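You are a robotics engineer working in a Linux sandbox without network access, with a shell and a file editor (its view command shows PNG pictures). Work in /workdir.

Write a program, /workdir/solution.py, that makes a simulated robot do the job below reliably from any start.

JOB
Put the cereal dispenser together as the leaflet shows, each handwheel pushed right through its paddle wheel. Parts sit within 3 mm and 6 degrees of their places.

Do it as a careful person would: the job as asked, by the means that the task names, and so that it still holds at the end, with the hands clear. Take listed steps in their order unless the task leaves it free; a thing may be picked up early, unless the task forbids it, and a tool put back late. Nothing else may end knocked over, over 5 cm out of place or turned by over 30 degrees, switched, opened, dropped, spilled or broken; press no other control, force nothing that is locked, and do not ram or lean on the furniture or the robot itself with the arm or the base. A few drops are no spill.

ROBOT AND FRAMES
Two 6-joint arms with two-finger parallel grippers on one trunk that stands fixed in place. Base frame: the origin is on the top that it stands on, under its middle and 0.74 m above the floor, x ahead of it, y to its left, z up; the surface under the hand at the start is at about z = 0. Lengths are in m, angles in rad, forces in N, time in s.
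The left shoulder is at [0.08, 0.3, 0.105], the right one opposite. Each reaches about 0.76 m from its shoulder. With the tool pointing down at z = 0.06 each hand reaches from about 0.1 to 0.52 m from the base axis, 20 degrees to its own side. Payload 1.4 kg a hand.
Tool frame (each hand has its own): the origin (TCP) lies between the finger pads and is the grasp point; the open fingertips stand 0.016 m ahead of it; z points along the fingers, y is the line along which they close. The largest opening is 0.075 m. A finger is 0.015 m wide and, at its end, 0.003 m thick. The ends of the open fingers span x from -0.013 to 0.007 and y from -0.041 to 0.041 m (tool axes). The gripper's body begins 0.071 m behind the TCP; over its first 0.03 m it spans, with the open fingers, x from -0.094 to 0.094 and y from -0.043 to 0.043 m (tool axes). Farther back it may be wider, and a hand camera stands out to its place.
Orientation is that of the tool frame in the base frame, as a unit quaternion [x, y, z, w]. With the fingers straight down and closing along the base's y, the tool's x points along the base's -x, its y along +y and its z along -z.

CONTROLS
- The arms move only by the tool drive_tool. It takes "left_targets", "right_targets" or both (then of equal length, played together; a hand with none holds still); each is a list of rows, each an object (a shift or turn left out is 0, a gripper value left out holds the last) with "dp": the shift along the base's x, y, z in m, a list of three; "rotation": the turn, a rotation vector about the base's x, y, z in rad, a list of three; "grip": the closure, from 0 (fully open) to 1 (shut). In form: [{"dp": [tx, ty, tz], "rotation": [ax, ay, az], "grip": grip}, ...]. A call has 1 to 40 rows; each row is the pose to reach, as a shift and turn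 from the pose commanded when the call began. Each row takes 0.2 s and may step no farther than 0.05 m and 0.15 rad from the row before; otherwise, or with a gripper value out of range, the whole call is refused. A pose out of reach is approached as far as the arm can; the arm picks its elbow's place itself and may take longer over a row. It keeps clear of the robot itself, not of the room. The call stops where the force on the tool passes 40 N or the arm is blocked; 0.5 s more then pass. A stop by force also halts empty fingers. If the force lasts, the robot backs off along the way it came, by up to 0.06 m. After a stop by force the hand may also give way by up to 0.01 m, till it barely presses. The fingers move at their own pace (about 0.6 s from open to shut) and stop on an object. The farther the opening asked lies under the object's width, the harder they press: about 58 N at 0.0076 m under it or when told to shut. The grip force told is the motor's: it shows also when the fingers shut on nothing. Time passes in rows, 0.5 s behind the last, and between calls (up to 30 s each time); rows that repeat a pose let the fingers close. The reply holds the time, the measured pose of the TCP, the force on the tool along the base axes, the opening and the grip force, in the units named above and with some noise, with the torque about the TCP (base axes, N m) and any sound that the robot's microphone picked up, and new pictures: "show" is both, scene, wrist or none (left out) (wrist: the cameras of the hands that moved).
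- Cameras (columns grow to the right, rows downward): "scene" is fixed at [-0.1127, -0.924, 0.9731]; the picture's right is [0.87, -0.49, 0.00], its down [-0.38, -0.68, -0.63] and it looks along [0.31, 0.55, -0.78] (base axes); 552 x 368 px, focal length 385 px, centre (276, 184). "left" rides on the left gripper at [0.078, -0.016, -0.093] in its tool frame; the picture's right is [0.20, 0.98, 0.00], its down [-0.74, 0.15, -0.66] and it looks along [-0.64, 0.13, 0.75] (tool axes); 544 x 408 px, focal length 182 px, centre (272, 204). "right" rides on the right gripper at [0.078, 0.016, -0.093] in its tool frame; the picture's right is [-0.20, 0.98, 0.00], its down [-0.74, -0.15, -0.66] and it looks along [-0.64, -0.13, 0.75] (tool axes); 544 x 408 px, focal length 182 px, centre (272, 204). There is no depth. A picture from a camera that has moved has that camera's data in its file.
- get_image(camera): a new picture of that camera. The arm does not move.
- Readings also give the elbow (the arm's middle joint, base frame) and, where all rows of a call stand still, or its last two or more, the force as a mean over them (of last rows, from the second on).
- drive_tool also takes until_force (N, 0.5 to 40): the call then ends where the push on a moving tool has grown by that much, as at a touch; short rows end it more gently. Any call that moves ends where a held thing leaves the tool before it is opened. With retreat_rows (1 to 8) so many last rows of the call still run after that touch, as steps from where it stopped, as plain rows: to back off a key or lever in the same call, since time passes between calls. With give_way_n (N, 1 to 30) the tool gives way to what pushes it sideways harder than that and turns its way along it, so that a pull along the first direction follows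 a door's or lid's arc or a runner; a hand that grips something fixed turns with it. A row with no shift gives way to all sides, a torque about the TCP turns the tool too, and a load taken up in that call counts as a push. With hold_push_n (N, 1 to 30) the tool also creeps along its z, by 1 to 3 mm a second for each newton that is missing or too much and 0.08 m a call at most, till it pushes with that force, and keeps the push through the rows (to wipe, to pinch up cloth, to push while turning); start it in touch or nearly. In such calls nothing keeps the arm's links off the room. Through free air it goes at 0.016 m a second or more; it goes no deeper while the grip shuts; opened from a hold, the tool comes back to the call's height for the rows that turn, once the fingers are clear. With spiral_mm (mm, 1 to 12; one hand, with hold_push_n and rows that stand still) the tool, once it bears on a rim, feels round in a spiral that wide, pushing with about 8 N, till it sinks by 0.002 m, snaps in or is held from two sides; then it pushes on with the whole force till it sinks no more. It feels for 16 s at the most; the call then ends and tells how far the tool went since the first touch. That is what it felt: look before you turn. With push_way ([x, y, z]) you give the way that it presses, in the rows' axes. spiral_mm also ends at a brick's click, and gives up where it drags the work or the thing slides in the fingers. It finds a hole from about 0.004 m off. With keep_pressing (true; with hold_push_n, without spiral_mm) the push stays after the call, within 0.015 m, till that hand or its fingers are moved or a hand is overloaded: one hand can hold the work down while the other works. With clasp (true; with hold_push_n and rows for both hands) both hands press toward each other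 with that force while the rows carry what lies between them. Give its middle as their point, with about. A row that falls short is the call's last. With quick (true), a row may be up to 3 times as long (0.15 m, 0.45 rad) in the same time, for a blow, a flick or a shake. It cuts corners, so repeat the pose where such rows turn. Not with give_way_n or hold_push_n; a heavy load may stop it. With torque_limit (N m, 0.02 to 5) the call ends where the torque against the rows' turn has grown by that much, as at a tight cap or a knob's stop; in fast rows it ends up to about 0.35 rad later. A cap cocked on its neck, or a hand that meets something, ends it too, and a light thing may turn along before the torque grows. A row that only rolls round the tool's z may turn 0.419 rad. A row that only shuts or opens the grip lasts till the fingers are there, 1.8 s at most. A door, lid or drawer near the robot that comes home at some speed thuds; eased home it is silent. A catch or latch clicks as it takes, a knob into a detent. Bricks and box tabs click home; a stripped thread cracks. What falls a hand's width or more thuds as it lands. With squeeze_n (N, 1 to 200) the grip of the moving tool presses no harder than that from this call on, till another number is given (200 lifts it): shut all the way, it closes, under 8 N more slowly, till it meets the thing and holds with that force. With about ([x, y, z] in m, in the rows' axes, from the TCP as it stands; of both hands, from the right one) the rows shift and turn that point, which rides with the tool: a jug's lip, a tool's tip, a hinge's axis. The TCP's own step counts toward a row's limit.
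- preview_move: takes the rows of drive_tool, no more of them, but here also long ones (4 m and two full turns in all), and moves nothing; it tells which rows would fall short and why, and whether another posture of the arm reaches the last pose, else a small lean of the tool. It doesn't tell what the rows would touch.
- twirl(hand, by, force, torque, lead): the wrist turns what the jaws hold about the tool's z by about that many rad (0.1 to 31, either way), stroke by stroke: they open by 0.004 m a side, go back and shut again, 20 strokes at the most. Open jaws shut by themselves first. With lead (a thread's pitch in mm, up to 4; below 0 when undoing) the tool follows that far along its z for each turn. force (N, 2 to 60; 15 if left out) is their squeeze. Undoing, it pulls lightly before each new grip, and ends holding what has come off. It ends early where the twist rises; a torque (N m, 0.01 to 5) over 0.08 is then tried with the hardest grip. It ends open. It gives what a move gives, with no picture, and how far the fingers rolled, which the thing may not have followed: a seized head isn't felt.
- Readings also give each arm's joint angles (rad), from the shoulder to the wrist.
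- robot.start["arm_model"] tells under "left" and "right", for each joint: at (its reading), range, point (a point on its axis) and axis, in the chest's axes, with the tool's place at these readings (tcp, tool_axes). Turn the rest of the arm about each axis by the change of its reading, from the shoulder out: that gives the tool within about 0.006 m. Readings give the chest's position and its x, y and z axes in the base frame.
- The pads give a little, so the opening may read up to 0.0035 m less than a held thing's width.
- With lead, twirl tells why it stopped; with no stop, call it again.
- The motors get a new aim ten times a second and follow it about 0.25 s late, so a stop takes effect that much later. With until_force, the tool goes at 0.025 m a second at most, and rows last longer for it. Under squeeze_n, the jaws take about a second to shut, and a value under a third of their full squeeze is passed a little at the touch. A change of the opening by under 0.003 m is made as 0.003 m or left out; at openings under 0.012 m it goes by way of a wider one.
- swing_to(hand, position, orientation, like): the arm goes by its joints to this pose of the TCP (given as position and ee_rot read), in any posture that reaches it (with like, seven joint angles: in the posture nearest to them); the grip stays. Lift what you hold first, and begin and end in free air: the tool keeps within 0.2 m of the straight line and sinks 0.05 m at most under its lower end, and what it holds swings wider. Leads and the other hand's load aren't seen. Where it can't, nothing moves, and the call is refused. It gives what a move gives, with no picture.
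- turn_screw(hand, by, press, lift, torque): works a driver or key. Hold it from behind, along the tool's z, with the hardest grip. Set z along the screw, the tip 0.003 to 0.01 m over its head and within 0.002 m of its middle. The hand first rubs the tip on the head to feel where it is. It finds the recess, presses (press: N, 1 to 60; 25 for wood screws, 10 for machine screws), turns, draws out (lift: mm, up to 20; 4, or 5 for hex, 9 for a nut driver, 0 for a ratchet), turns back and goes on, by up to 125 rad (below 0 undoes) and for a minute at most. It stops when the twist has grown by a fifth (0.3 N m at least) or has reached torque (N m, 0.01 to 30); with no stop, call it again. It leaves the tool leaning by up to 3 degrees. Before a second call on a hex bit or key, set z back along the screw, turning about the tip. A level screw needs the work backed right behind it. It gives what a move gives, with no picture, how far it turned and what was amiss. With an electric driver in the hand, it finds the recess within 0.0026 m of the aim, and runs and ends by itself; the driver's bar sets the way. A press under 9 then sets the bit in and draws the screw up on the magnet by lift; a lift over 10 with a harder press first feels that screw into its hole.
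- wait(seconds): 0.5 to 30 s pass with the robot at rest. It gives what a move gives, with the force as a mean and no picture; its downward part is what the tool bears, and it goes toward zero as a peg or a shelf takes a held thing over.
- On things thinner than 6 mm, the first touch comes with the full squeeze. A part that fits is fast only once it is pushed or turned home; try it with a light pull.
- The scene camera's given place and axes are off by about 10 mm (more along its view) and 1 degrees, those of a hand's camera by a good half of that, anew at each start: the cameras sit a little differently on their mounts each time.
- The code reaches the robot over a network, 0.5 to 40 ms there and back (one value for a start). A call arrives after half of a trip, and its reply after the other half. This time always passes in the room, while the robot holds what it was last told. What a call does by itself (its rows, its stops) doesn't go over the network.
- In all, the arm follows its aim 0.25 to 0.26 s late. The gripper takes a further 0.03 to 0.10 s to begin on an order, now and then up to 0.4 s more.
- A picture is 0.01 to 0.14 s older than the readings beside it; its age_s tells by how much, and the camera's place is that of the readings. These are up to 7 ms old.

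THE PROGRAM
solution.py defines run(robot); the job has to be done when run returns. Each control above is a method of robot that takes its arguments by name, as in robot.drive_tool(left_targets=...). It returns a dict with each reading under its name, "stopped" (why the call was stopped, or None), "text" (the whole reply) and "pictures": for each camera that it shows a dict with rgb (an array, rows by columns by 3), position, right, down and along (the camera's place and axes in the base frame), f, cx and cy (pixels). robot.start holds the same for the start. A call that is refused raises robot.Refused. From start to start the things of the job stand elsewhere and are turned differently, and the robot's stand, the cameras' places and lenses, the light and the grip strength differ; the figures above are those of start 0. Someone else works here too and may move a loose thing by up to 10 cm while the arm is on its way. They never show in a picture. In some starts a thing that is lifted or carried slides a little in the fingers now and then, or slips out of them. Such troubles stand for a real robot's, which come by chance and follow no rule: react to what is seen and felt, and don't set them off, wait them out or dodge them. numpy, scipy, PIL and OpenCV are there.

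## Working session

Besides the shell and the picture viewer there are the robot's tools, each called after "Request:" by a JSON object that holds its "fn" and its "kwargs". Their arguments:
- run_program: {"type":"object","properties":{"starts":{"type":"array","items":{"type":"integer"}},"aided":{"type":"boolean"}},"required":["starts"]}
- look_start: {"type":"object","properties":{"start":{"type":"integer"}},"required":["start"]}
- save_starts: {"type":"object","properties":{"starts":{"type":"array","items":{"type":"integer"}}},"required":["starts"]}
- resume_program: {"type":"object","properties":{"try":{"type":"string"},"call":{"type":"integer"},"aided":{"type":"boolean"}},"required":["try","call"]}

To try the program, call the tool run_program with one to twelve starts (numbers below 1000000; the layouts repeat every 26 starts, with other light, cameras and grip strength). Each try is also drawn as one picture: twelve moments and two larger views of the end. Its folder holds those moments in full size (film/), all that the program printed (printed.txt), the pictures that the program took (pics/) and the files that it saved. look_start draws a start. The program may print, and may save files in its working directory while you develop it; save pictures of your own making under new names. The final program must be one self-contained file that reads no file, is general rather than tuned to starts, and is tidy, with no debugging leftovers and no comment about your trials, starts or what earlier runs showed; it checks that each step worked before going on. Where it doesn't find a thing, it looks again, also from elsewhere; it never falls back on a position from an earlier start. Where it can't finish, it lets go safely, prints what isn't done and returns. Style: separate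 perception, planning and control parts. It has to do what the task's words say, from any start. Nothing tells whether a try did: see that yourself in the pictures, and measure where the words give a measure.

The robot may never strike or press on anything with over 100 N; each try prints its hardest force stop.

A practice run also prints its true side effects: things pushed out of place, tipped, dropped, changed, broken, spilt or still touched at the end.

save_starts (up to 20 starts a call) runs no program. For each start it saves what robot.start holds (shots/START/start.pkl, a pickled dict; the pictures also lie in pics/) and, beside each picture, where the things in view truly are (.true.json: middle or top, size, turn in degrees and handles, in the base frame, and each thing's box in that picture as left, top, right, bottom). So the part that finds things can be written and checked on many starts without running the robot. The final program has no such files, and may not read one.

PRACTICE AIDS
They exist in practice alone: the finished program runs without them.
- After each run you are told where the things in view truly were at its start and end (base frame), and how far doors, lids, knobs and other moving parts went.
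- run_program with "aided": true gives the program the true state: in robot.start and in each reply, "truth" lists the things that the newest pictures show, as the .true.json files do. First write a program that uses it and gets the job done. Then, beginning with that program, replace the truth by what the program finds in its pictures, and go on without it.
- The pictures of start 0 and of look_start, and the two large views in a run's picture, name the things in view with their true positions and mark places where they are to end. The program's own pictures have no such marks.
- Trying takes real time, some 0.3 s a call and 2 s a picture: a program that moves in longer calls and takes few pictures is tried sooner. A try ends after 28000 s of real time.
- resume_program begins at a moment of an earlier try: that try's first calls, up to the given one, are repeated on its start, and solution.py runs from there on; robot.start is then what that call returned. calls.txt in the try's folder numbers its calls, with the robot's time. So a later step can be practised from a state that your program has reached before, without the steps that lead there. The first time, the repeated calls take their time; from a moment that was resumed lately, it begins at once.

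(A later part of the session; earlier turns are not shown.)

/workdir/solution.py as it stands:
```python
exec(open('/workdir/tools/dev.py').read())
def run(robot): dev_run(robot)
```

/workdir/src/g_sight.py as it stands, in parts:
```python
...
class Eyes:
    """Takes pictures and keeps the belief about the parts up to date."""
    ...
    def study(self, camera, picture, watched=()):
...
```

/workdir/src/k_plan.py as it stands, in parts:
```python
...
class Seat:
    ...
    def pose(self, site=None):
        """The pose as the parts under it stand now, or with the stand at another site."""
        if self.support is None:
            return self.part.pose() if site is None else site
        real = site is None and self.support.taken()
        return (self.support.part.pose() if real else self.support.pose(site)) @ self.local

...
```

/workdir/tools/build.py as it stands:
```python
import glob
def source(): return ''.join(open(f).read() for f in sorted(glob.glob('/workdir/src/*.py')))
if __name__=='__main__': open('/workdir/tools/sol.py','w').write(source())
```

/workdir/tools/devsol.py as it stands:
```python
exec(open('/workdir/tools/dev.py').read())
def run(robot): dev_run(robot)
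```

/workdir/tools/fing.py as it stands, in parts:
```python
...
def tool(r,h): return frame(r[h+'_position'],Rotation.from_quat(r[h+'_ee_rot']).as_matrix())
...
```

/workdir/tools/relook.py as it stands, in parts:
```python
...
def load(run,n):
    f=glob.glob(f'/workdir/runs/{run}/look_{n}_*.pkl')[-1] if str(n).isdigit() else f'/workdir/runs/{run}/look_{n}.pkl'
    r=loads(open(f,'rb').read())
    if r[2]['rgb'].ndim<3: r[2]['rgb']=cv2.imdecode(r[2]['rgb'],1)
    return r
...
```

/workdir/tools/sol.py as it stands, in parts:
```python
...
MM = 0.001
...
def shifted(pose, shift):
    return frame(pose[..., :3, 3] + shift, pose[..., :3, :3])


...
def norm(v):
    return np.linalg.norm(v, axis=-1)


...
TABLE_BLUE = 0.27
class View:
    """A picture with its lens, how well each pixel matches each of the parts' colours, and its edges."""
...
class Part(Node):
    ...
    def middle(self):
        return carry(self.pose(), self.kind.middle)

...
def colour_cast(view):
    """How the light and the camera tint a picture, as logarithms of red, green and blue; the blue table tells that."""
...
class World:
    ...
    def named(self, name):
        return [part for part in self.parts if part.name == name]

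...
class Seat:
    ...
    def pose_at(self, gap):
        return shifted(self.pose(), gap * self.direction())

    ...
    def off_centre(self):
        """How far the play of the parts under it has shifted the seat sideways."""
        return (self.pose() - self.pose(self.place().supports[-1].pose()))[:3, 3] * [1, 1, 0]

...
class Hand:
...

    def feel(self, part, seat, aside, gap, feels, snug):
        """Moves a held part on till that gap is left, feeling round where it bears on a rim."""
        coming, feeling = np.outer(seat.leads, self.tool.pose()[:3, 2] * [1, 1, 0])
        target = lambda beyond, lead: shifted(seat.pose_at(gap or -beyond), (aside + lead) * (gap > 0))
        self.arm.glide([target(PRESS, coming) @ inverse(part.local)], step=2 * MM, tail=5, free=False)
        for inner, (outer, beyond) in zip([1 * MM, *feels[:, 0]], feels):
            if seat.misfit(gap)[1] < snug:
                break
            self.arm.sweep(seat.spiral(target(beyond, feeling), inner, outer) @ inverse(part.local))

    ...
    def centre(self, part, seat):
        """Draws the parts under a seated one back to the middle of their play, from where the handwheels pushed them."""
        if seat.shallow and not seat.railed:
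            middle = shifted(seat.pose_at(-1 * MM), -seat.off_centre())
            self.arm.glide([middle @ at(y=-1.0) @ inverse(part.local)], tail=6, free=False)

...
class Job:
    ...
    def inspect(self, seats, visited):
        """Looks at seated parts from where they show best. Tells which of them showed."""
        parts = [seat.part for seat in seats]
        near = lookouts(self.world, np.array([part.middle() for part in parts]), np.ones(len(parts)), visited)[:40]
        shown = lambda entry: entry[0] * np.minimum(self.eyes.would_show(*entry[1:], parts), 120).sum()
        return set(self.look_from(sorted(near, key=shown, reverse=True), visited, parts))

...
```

View /workdir/view/a.png

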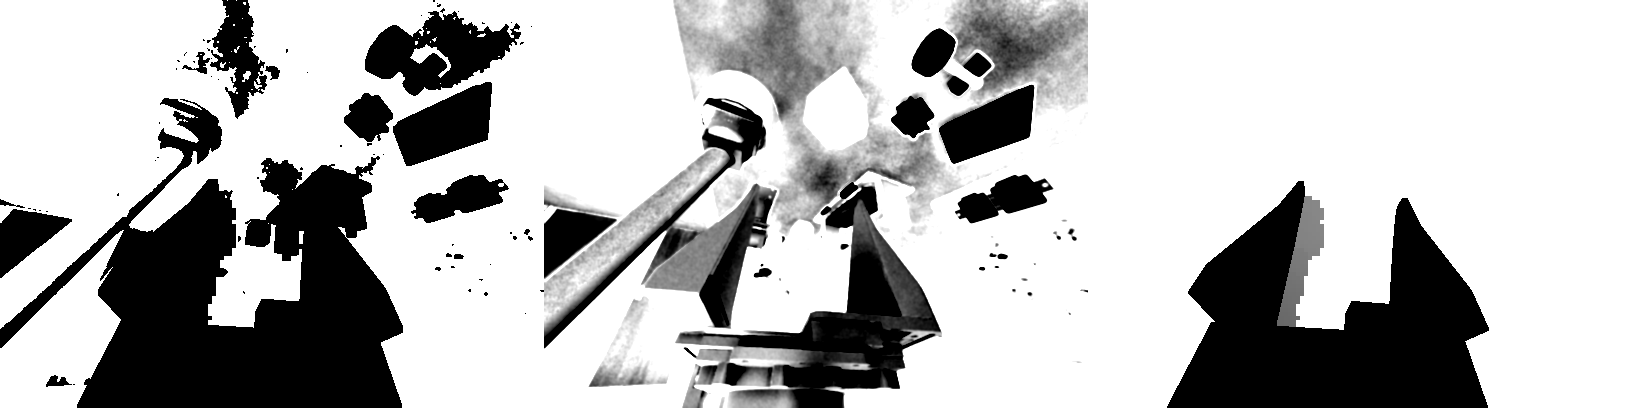

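```bash
cd /workdir; sed -n 191,215p src/f_world.py; grep -n "class View" -A62 src/e_fit.py; grep -n "casts" src/*.py
```

```text
def colour_cast(view):
    """How the light and the camera tint a picture, as logarithms of red, green and blue; the blue table tells that."""
    pixels, place = np.mgrid[0:view.size[0]:4, 0:view.size[1]:4].reshape(2, -1).T, view.told_pose[:3, 3]
    rays, shades = view.rays(pixels) @ view.told_pose[:3, :3].T, view.logs[pixels[:, 1], pixels[:, 0]]
    spots = place - rays * place[2] / np.minimum(rays[:, 2:], -1e-3)
    shades = shades[open_table(spots[:, :2]) & (shades.mean(1) > 4.2)]
    if len(shades) < 50:
        return np.zeros(3)
    blue = shades[:, 2] - shades[:, 0]
    cast = np.median(shades[np.abs(blue - np.percentile(blue, 75)) < 0.06], 0) - [-TABLE_BLUE / 2, 0.02, TABLE_BLUE / 2]
    return cast - cast.mean()


class World:
    """Everything that is believed. At first it has room for more hoppers than there are, as they are easily mistaken."""

    def __init__(self, start):
        self.belief = Belief()
        self.tools = {hand: Tool(self.belief, hand, joints_read(start, hand), start[hand + "_finger_gap"]) for hand in SIDES}
        views = {name: View(start["pictures"][name]) for name in ("scene", *SIDES)}
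        self.casts = {name: colour_cast(view) for name, view in views.items()}
        self.cameras = {"scene": Node(self.belief, None, views["scene"].told_pose, spread((9, 9, 15), 1.0))}
        for hand, tool in self.tools.items():
            mount = inverse(tool.pose()) @ views[hand].told_pose
            self.cameras[hand] = Node(self.belief, tool, mount, spread((4.5, 4.5, 7), 0.55))
10:class View:
11-    """A picture with its lens, how well each pixel matches each of the parts' colours, and its edges."""
12-
13-    MARGIN = 64
14-
15-    def __init__(self, picture, cast=0.0):
16-        self.rgb = np.asarray(picture["rgb"], np.float32)
17-        self.f, self.centre = picture["f"], np.array([picture["cx"], picture["cy"]]) - 0.5
18-        self.size = np.array(self.rgb.shape[1::-1])
19-        axes = np.c_[picture["right"], picture["down"], picture["along"]]
20-        self.told_pose = frame(picture["position"], Rotation.from_matrix(axes).as_matrix())
21-        self.image = cv2.GaussianBlur(self.rgb, (0, 0), 0.6)
22-        self.logs = np.log(cv2.GaussianBlur(self.rgb, (0, 0), 0.9) + 8) - np.float32(cast)
23-        self.colours = self.match_colours()
24-        self.cover_with(np.full(self.rgb.shape[:2], 9.0, np.float32))
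25-
26-    def cover_with(self, depths):
27-        """Takes the depth of the robot in each pixel; its own gripper is at zero."""
28-        self.cover, self.free = depths, (depths > 0).astype(np.float32)
29-        self.fields = {}
30-
31-    def match_colours(self):
32-        r, g, b = cv2.split(self.logs)
33-        blue, light = b - r, (r + g + b) / 3
34-        top = ((blue > TABLE_BLUE - 0.08) & (blue < 0.65) & (g > r) & (g < b + 0.03) & (light > 4.2))[::3, ::3]
35-        top_blue, top_light = (float(np.median(m[::3, ::3][top])) for m in (blue, light)) if top.sum() > 300 else (TABLE_BLUE, 4.9)
36-        vivid = ramp(r - np.minimum(g, b), 0.45, 0.75)
37-        yellowish = ramp((g - b) / np.maximum(r - b, 0.1), 0.2, 0.4)
38-        neutral = ramp(blue / top_blue, 0.75, 0.45) * ramp(np.maximum(r, g) - b, 0.4, 0.25)
39-        grey = ramp(np.maximum(np.maximum(r, g), b) - np.minimum(np.minimum(r, g), b), 0.5, 0.35)
40-        return {"red": vivid * (1 - yellowish),
41-                "orange": np.maximum(ramp(r - b, 0.7, 1.0), ramp(r - g, 0.24, 0.36) * ramp(r - b, 0.4, 0.55)) * yellowish,
42-                "green": ramp(g - np.maximum(r, b), 0.15, 0.35),
43-                "black": ramp(light - top_light, -0.45, -0.75) * grey,
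44-                "finger": ramp(light - top_light, 0.0, -0.5) * grey,
45-                "white": neutral * ramp(light - top_light, -0.75, -0.35),
46-                "steel": neutral,
47-                "haze": ramp(blue / top_blue, 0.95, 0.7) * ramp(light - top_light, -0.6, -0.3) * grey}
48-
49-    def field(self, colour):
50-        """A padded, blurred map of edge directions (as doubled angles) and of the slope of a colour."""
51-        if "edges" not in self.fields:
52-            dx, dy = (cv2.Sobel(self.logs, cv2.CV_32F, *d, scale=0.125) for d in ((1, 0), (0, 1)))
53-            xx, xy, yy = (cv2.transform(m, np.ones((1, 3))) for m in (dx * dx, dx * dy, dy * dy))
54-            self.fields["edges"] = [m / (xx + yy + 2.5e-4) * self.free for m in (xx - yy, 2 * xy)]
55-        if colour not in self.fields:
56-            slopes = [cv2.Sobel(self.colours[colour], cv2.CV_32F, *d, scale=-0.6) * self.free for d in ((1, 0), (0, 1))]
57-            stack = cv2.GaussianBlur(cv2.merge(self.fields["edges"] + slopes), (0, 0), 1.4)
58-            self.fields[colour] = cv2.copyMakeBorder(stack, *[self.MARGIN] * 4, cv2.BORDER_CONSTANT)
59-        return self.fields[colour]
60-
61-    def pixels(self, points):
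62-        return self.f * points[..., :2] / np.maximum(points[..., 2:], 1e-3) + self.centre
63-
64-    def rays(self, pixels):
65-        slopes = (np.asarray(pixels, float) - self.centre) / self.f
66-        return np.concatenate([slopes, np.ones_like(slopes[..., :1])], -1)
67-
68-    @staticmethod
69-    def sample(image, pixels):
70-        grid = pixels.astype(np.float32).reshape(len(pixels), -1, 2)
71-        values = cv2.remap(image, grid, None, cv2.INTER_LINEAR, borderMode=cv2.BORDER_REPLICATE)
72-        return values if pixels.ndim == 3 else values[:, 0]
src/f_world.py:211:        self.casts = {name: colour_cast(view) for name, view in views.items()}
src/g_sight.py:24:        self.world, self.name, self.view, self.camera = world, name, View(picture, world.casts[name]), world.cameras[name]
```

```bash
cd /workdir; export OMP_NUM_THREADS=1 OPENBLAS_NUM_THREADS=1; cat > /tmp/w5.py <<'E'
exec(open('/workdir/tools/relook.py').read().split("if __name__")[0])
for run,n in (('092_start397',170),('103_start475',296)):
    W,cam,pic,watched,T=load(run,n)
    print(run,cam,W.casts, TABLE_BLUE)
    v=View(pic,W.casts[cam]); print(colour_cast(v), np.percentile(v.logs[...,2]-v.logs[...,0],[50,75,90]))
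E
python3 /tmp/w5.py; grep -n "casts" tools/dev.py
```

```text
092_start397 left {'scene': 0.0, 'right': 0.0, 'left': 0.0} 0.27
[ 0.07 -0.   -0.07] [-0.03  0.11  0.15]
103_start475 right {'scene': array([-0.08,  0.02,  0.07]), 'right': array([ 0.01,  0.01, -0.01]), 'left': array([ 0.02,  0.  , -0.02])} 0.27
[-0.01  0.    0.01] [0.06 0.24 0.29]
43:    w=o[0] if isinstance(o,tuple) else o.world; w.__dict__.setdefault('casts',{c:0.0 for c in w.cameras})
```

```bash
cd /workdir; export OMP_NUM_THREADS=1 OPENBLAS_NUM_THREADS=1; cat > /tmp/w6.py <<'E'
exec(open('/workdir/tools/relook.py').read().split("if __name__")[0])
W,cam,pic,watched,T=load('092_start397',170)
W.casts[cam]=colour_cast(View(pic))
s=Eyes(None,W).study(cam,pic,watched)
for p in W.named('chute'): print(p.known,(p.middle()/MM).round(),p.pose()[:3,2].round(2), p in s.fits)
print([(t['centre'],t['tilt'],t['yaw']) for t in T if 'chute' in t['name']])
E
python3 /tmp/w6.py; sed -n 80,175p src/k_plan.py; cat tools/sm
```

```text
True [ 216. -395.   33.] [0. 0. 1.] True
True [126.  71.  33.] [-0. -0.  1.] True
[([0.128, 0.067, 0.029], 90, -119.0), ([0.222, -0.387, 0.033], 0, -87.0)]
class Seat:
    """Where a part belongs on its support. It comes in against the way, engaging over the last depth of it.

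    Till it is snug, the hand feels round in spirals, each with a radius and an aim beyond the seat; a part that has
    none is set between rails. The hand lets go if no more than the slack is left. A leaning tool sags under a load and
    gives way when it presses, so it aims ahead by one lead as it comes in and by another as it feels round. All is in
    millimetres. As a part may perch on the rim of a shallow seat, it takes two views to tell that it sits right there.
    """

    def __init__(self, part, support, local, way, depth, feels=GENTLY, snug=3.0, slack=4.0, leads=(0, 0)):
        self.part, self.support, self.local = part, support, local
        self.way, self.depth, self.feels, self.leads = (np.array(size) * MM for size in (way, depth, feels, leads))
        self.snug, self.slack = snug * MM, slack * MM
        self.shallow, self.sideways, self.railed = depth < 10, way[1] != 0, not feels
        self.views, self.attempts, self.sound = 1 + (self.shallow and not self.railed), 0, False
        self.play = spread((1, 1, 0.4), (0.4, 15 if "wheel" in part.name else 0.4, 0.07 / part.kind.radius))

    def taken(self):
        return self.support is None or self.part.parent is self.support.part

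    def upset(self):
        """Whether the support has been pushed out of true, as a light one is by a shaft that misses its hole."""
        return self.sideways and self.support.part.belied

    def pose(self, site=None):
        """The pose as the parts under it stand now, or with the stand at another site."""
        if self.support is None:
            return self.part.pose() if site is None else site
        real = site is None and self.support.taken()
        return (self.support.part.pose() if real else self.support.pose(site)) @ self.local

    def direction(self):
        return self.pose()[:3, :3] @ unit(self.way)

    def pose_at(self, gap):
        return shifted(self.pose(), gap * self.direction())

    def stages(self):
        """Gaps to reach in turn, past the rim and home, each with its feels and the shortfalls that are snug and enough."""
        beyond, snug, enough = np.array((4, 1.2, 3) if self.shallow else (7, 2.8, 3.5)) * MM
        return (self.depth - beyond, self.feels, snug, enough), (0.0, self.feels, self.snug, self.slack)

    def across(self, radii, angles):
        """Shifts across the way."""
        return np.stack([radii * np.cos(angles), radii * np.sin(angles)], -1) @ np.linalg.svd(self.direction()[None])[2][1:]

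    def next_aim(self):
        """Where to try next: the middle now and then, else each side in turn. A shaft aims high, as its hole can only rise."""
        self.attempts += 1
        if self.sideways:
            return self.pose()[:3, :3] @ SHAFT_AIMS[(self.attempts - 1) % len(SHAFT_AIMS)]
        return self.across((self.attempts % 4 != 1) * 2.4 * MM, 2.3 * self.attempts)

    def spiral(self, middle, inner, outer):
        """Poses that go once round a pose, ever wider and back to it; on a shallow seat they turn to and fro as well."""
        count = int(3.5 * (inner + outer) / (1.5 * MM)) + 2
        shifts = self.across(np.r_[np.linspace(inner, outer, count), outer / 2, 0], np.r_[np.linspace(0, 7, count), 7.5, 0])
        wiggles = self.shallow * 3 * DEG * np.r_[np.sin(0.9 * np.arange(count + 1)), 0]
        return shifted(middle @ turned(rot_z(wiggles)), shifts)

    def off_centre(self):
        """How far the play of the parts under it has shifted the seat sideways."""
        return (self.pose() - self.pose(self.place().supports[-1].pose()))[:3, 3] * [1, 1, 0]

    def misfit(self, gap):
        """How far the part's leading end is off its pose at that gap: across the way at most, and along it."""
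        skin, along = self.part.kind.skin, self.direction()
        heights = skin @ unit(self.way)
        leading = skin[heights < heights.min() + 8 * MM]
        errors = carry(self.part.pose(), leading) - carry(self.pose_at(gap), leading)
        return norm(errors - np.outer(errors @ along, along)).max(), (np.mean(errors @ along) + np.max(errors @ along)) / 2

    def fault(self):
        """How far the part sits off its seat, as a share of what can be told from a fit; a wheel may have any spin."""
        error = offset(self.local, self.part.local)
        error[4] *= "wheel" not in self.part.name
        error[:2] *= 0.6 if self.shallow else 1
        perched = self.misfit(0.0)[1] / (0.5 * self.depth) if self.shallow else 0.0
        return max(norm(error[:3]) / (3 * MM), norm(error[3:]) / (6 * DEG), perched)

    def place(self, site=None):
        pose, supports, seat = self.pose(site), [], self.support
        while seat:
            supports, seat = supports + [seat.part], seat.support
        return Place(pose, pose[:3, :3] @ self.way, supports)


def touching(hand, seat, tools):
    """Shifts tool poses along a handwheel's axis till the nearly shut fingers just touch its knob."""
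    balls, face = gripper_balls(hand, PUSH_OPENING)[:FINGER_COUNT], KNOB_FACE * MM
    x, y, z = np.moveaxis(carry(inverse(seat.pose()) @ tools, balls[:, :3]), -1, 0)
    deepest = np.max(y + balls[:, 3], -1, where=np.hypot(x, z) < KNOB_RADIUS * MM + balls[:, 3] / 2, initial=face)
    return shifted(tools, (deepest - face)[..., None] * seat.direction())


def leaflet_seats(world):
#!/bin/bash
# sm run : one summary per start
for d in /workdir/runs/$1*; do echo "== $(basename $d) $(tail -1 $d/log.txt | cut -c1-10)"; python3 - $d <<'P'
import sys,re
out=[];end=[]
for l in open(sys.argv[1]+'/log.txt'):
    w=l.split()
    if len(w)<3: continue
    if w[2]=='MOVE':
        m=re.match(r'.*MOVE (.*) (left|right) \S+ (seat)?',l); out.append(''.join(x[0] for x in m[1].split()) if ' ' in m[1] else m[1][:2]); out[-1]+=('' if m[3] else '>')+m[2][0].upper()
    elif w[2] in('TROUBLE','STOPPING'): out.append('\n  !%s %s\n '%(w[0],l.split(w[2])[1].split(' T [')[0].strip()[:100]))
    elif w[2]=='FINISHED': out.append('FIN')
    elif w[2]=='END':
        v=[float(x) for x in l.split('[')[1].split(']')[0].split()]; e=sum(x*x for x in v)**.5; end.append('%s%.1f'%(w[3],e)+('/'+w[-1] if float(w[-1])>.7 else ''))
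txt=' '.join(out).split('\n'); res=[]; last=None; n=0
for t in txt:
    key=re.sub(r'!\d+ ','',t).strip()
    if t.strip().startswith('!'):
        if key==last: n+=1; res[-1]=first+' x%d'%(n+1); continue
        last=key; n=0; first=t; res.append(t)
    elif len(t.split())>1 or not res: res.append(t); last=None
print(' '+'\n'.join(res)); print('  END',' '.join(end))
P
grep -v "^Trying" $d/printed.txt | tail -3 | cut -c1-200; done
```

```bash
cd /workdir; export OMP_NUM_THREADS=1 OPENBLAS_NUM_THREADS=1; cat > /tmp/w6.py <<'E'
exec(open('/workdir/tools/relook.py').read().split("if __name__")[0])
ns=sorted(int(f.split('look_')[1].split('_')[0]) for f in glob.glob('/workdir/runs/092_start397/look_*'))
ims=[]
for n in [n for n in ns if 165<=n<=200]:
    W,cam,pic,watched,T=load('092_start397',n)
    if cam!='left': continue
    W.casts[cam]=np.array([0.07,0,-0.07])
    b=[(p.fallen,p.known,p.pose()[:3,2].round(1)) for p in W.named('chute')][1]
    s=Eyes(None,W).study(cam,pic,watched)
    p=W.named('chute')[1]; f=s.fits.get(p)
    t=min([t for t in T if 'chute' in t['name']],key=lambda t:norm(t['centre']-p.middle()))
    print(n,b,p.known,(p.middle()/MM).round(),p.pose()[:3,2].round(2), '%.2f/%d'%(f.support,f.size) if f else None, t['centre'],t['tilt'],t['yaw'])
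E
python3 /tmp/w6.py; cat src/p_job.py
```

```text
170 (True, True, array([-0., -0.,  1.])) True [126.  71.  33.] [-0. -0.  1.] 0.38/170 [0.128, 0.067, 0.029] 90 -119.0
172 (True, True, array([-0.9,  0.5, -0. ])) True [133.  64.  29.] [-0.86  0.51 -0.  ] None [0.128, 0.067, 0.029] 90 -119.0
174 (True, True, array([-0.9,  0.5, -0. ])) True [133.  64.  29.] [-0.86  0.51 -0.  ] None [0.128, 0.067, 0.029] 90 -119.0
179 (True, True, array([-0.9,  0.5, -0. ])) True [133.  64.  29.] [-0.86  0.51 -0.  ] None [0.128, 0.067, 0.029] 90 -119.0
182 (True, True, array([-0.9,  0.5, -0. ])) True [132.  64.  29.] [-0.86  0.51  0.  ] 0.81/97 [0.128, 0.067, 0.029] 90 -119.0
184 (True, True, array([-0.9,  0.5,  0. ])) True [133.  64.  29.] [-0.86  0.51  0.  ] None [0.128, 0.067, 0.029] 90 -119.0
189 (True, True, array([-0.9,  0.5,  0. ])) True [132.  64.  29.] [-0.86  0.51  0.  ] None [0.128, 0.067, 0.029] 90 -119.0


# ======================================================================================
# The job: looking round, moving one part after the other, and coping with troubles
# ======================================================================================

SURVEY = {"left": (-55, -10), "right": (65, 25, -25, -70)}
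WHOLE_TABLE = np.mgrid[0.08:0.5:0.05, -0.85:0.36:0.05, 0.02:1].reshape(3, -1).T
MOST_STEPS, MOST_IMPASSES, DOUBTFUL = 70, 3, 0.95


def overview(hand, azimuth):
    """A tool pose near the shoulder from which the camera sees much of the table."""
    return tool_pose(hand, posture(hand, azimuth * DEG, np.array(0.17), np.array(0.205), 20 * DEG))


class Job:
    def __init__(self, robot):
        self.world = World(robot.start)
        self.eyes = Eyes(robot, self.world)
        self.hands = {name: Hand(robot, self.world, self.eyes, name) for name in SIDES}
        self.planner, self.shaken, self.impasses = None, [], 0
        for camera in ("scene", "left", "right"):
            self.eyes.study(camera, robot.start["pictures"][camera])

    def survey(self):
        for hand in self.hands.values():
            hand.rise()
        for name, azimuths in SURVEY.items():
            for k, azimuth in enumerate(azimuths):
                self.hands[name].go(overview(name, azimuth), WIDEST * (1 - k % 2 * 0.6))
                self.hands[name].look()
            self.hands[name].park()
        self.eyes.look("scene")
        self.search()
        self.world.drop_spares()
        self.world.rests = [(part.pose() @ at(0, 28, -7), (16, 7, 10)) for part in self.world.known() if "handwheel" in part.name]
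        self.planner = Planner(self.world)

    def look_from(self, candidates, visited, watched=()):
        """Looks from the first of the lookouts that a hand gets to."""
        for _, name, pose in candidates[:3]:
            visited.append((name, pose))
            with suppress(Trouble):
                self.hands[other(name)].park()
                self.hands[name].go(pose, WIDEST)
                return self.hands[name].look(watched).fits
        return {}

    def search(self):
        """Looks from one place after another for the parts whose places are not known."""
        visited = []
        for count in range(1, 15):
            if not self.world.missing():
                break
            nearness = [np.exp(-(norm((WHOLE_TABLE - part.middle())[:, :2]) / (0.06 if part.known else 0.12)) ** 2)
                        for part in self.world.missing() if part.pose()[:2, 3].any()]
            odds = sum(near / (near.sum() + 0.1) for near in nearness) + np.full(len(WHOLE_TABLE), 0.25 / len(WHOLE_TABLE))
            self.look_from(lookouts(self.world, WHOLE_TABLE, odds, visited), visited)
            if count % 4 == 0:
                self.eyes.look("scene")

    def inspect(self, seats, visited):
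        """Looks at seated parts from where they show best. Tells which of them showed."""
        parts = [seat.part for seat in seats]
        near = lookouts(self.world, np.array([part.middle() for part in parts]), np.ones(len(parts)), visited)[:40]
        shown = lambda entry: entry[0] * np.minimum(self.eyes.would_show(*entry[1:], parts), 120).sum()
        return set(self.look_from(sorted(near, key=shown, reverse=True), visited, parts))

    def verify(self, seat, shown):
        """Looks at a seated part from one side after another, and reopens the seat if two views show it to be off."""
        part, visited, good, bad, absent = seat.part, [], 0, 0, 0
        for looks_left in range(4, -1, -1):
            if shown:
                off = seat.fault() > DOUBTFUL
                good, bad = good + (not off), bad + off
            if bad > 1 or good >= seat.views + bad or not looks_left:
                break
            part.belied = False
            shown = part in self.inspect([seat], visited)
            absent += part.belied
        part.suspect, seat.sound = False, bad <= min(good, 1)
        imagined = part.kind.shape.clear and absent > max(good + bad, 1)
        if imagined or not shown and max(part.misses, absent) > 2:
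            self.world.lose(part)
            raise Change(f"the {part.name} is not in its place")
        if not seat.sound and part.times_moved < MOST_MOVES:
            part.unseat()
            raise Change(f"the {part.name} does not sit right")

    def bed_in(self, seat):
        """Pushes a part to and fro, so that an edge that has stayed on a rail drops off it. Tells whether it then showed."""
        shown = False
        for lengthwise in (False, True, False):
            for name, path in self.planner.nudges(seat, lengthwise)[:1]:
                with suppress(Trouble):
                    self.hands[other(name)].park()
                    shown = self.hands[name].nudge(seat, path)
        return shown

    def carry_out(self, move):
        hand, part, hold = self.hands[move.put.hand], move.part, move.take
        self.hands[other(hand.name)].park()
        try:
            if not part.held():
                hand.take(part, move.take)
            hold = move.put
            put = move.put if part is self.planner.stand else self.planner.as_held(move)
            if put is None:
                raise Trouble(f"the {part.name} cannot be put there as it is held")
            part.relabel(put.tool @ part.local, put.place.pose)
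            shown = hand.put(part, put, move.seat)
        except Trouble as trouble:
            self.world.setbacks.append((hold, trouble.gravity))
            raise
        part.times_moved += 1
        if move.seat:
            if move.seat.shallow:
                self.shaken = [seat for seat in self.planner.seats if "handwheel" in seat.part.name and seat.taken()]
            self.verify(move.seat, self.bed_in(move.seat) if move.seat.railed else shown)
        elif apart(part.pose(), put.place.pose) > 0.03:
            self.world.setbacks.append((move.put, Trouble.gravity))

    def recover(self):
        """After a trouble, finds out whether the hands still have what they held."""
        for part in self.world.held():
            hand = self.hands[part.parent.hand]
            hand.look([part])
            hand.look([part])
            if hand.is_empty():
                self.world.lose(part)
            elif part is self.planner.stand:
                with suppress(Trouble):
                    hand.let_go(part, None)
        self.eyes.look("scene")

    def push_handwheels(self):
        """Gives the handwheels a last push, as the work above them shakes them outward."""
        while self.shaken:
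            seat = self.shaken.pop()
            for name, touch in islice(self.planner.pushes(seat), 1):
                self.hands[other(name)].park()
                self.hands[name].push_again(seat, touch)

    def last_check(self):
        """Looks over the whole dispenser, and again at each part on its outside that seems to have shifted."""
        seats, visited, shown = self.planner.seats, [], set()
        for _ in range(3):
            shown |= self.inspect([seat for seat in seats if seat.part not in shown and seat.part.name != "paddle wheel"] or seats, visited)
        for seat in seats:
            if "lid" in seat.part.name or "handwheel" in seat.part.name:
                self.verify(seat, seat.part in shown)

    def has_fallen_in(self, seat):
        """Looks whether a part that is nowhere on the table has fallen into its seat."""
        part, visited = seat.part, []
        part.sit(seat.support.part, seat.local, 2 * seat.play)
        if not any(part in self.inspect([seat], visited) for _ in range(3)):
            self.world.lose(part)
        return part.known

    def look_afresh(self, seats):
        """With no move in sight, distrusts what is believed of the loose parts, and most that of the next one."""
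        self.impasses += 1
        if self.impasses > MOST_IMPASSES or self.world.held():
            raise DeadEnd(f"the hands find no way to put the {seats[0].part.name} in")
        if self.planner.stand.known and not seats[0].part.known and self.has_fallen_in(seats[0]):
            self.verify(seats[0], self.bed_in(seats[0]) if seats[0].railed else True)
            return
        for seat in seats:
            seat.part.sightings = 0
        self.world.forget(seats[0].part)
        self.eyes.look("scene")

    def step(self):
        """Does the next thing that is to be done. Tells whether there was one."""
        if not self.world.held():
            self.search()
            for seat in self.planner.seats:
                if seat.part.suspect and seat.taken():
                    self.verify(seat, False)
        if not self.planner.open_seats():
            self.push_handwheels()
            self.last_check()
            return False
        move = self.planner.next_move()
        if move is None:
            self.look_afresh(self.planner.open_seats())
        else:
            self.carry_out(move)
        return True

    def assemble(self):
        self.survey()
        for _ in range(MOST_STEPS):
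            try:
                if not self.step():
                    return
            except Trouble as trouble:
                print(f"Trying again, as {trouble}.")
                self.recover()
        raise DeadEnd("too many attempts have failed")

    def finish(self):
        """Lays down what is still held, takes the hands away, has a last look and tells what is not done."""
        for _ in range(3):
            for part in self.world.held():
                move = next(filter(self.planner.has_routes, self.planner.lay_down(part)), None)
                if move:
                    with suppress(Trouble):
                        self.carry_out(move)
        for hand in self.hands.values():
            with suppress(Trouble):
                hand.park()
        if self.planner is None:
            print("Not done: nothing has been put together.")
            return
        with suppress(Trouble):
            self.hands["left"].go(overview("left", -70), WIDEST)
            self.hands["left"].look()
        undone = [seat.part.name for seat in self.planner.seats if not (seat.taken() and seat.sound)]
        print(f"Not done, or not in its place: {', '.join(undone)}." if undone else "The dispenser is put together.")


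def run(robot):
    job = Job(robot)
    try:
        job.assemble()
    except (DeadEnd, Trouble) as reason:
        print(f"Stopping, as {reason}.")
    finally:
        job.finish()
```

```bash
cd /workdir; rm -rf old/src103; cp -r src old/src103; python3 - <<'E'
exec(open('/workdir/tools/ed.py').read())
import inspect
print(inspect.getsource(sub) if False else open('/workdir/tools/ed.py').read())
E
python3 - <<'E'
f='/workdir/src/n_handle.py'
s=open(f).read()
a="""            middle = shifted(seat.pose_at(-1 * MM), -seat.off_centre())
"""
b="""            middle = shifted(seat.pose_at(-1 * MM), self.leads(seat)[1] - seat.off_centre())
"""
assert a in s
s=s.replace(a,b)
a="""    def feel(self, part, seat, aside, gap, feels, snug):
        \"\"\"Moves a held part on till that gap is left, feeling round where it bears on a rim.\"\"\"
        coming, feeling = np.outer(seat.leads, self.tool.pose()[:3, 2] * [1, 1, 0])
"""
b="""    def leads(self, seat):
        \"\"\"A seat's leads as shifts along the way that the tool leans.\"\"\"
        return np.outer(seat.leads, self.tool.pose()[:3, 2] * [1, 1, 0])

    def feel(self, part, seat, aside, gap, feels, snug):
        \"\"\"Moves a held part on till that gap is left, feeling round where it bears on a rim.\"\"\"
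        coming, feeling = self.leads(seat)
"""
assert a in s
s=s.replace(a,b)
open(f,'w').write(s)
E
python3 tools/build.py; cp tools/devsol.py solution.py; python3 -c "
import ast;ast.parse(open('/workdir/tools/sol.py').read())"; diff old/src103/n_handle.py src/n_handle.py; df -h /workdir | tail -1
```

```text
def sub(f,a,b,c=1):
    f='/workdir/src/'+f+'.py' if '/' not in f else f
    s=open(f).read(); assert a in s,(f,a); open(f,'w').write(s.replace(a,b,c))
def cut(f,a,b,new):
    """replace from the start of a up to (not including) b"""
    f='/workdir/src/'+f+'.py'; s=open(f).read(); i=s.index(a); j=s.index(b,i+1) if b else len(s); open(f,'w').write(s[:i]+new+s[j:])

151a152,155
>     def leads(self, seat):
>         """A seat's leads as shifts along the way that the tool leans."""
>         return np.outer(seat.leads, self.tool.pose()[:3, 2] * [1, 1, 0])
> 
154c158
<         coming, feeling = np.outer(seat.leads, self.tool.pose()[:3, 2] * [1, 1, 0])
---
>         coming, feeling = self.leads(seat)
229c233
<             middle = shifted(seat.pose_at(-1 * MM), -seat.off_centre())
---
>             middle = shifted(seat.pose_at(-1 * MM), self.leads(seat)[1] - seat.off_centre())
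/dev/vda        252G   30G   52G  37% /
```

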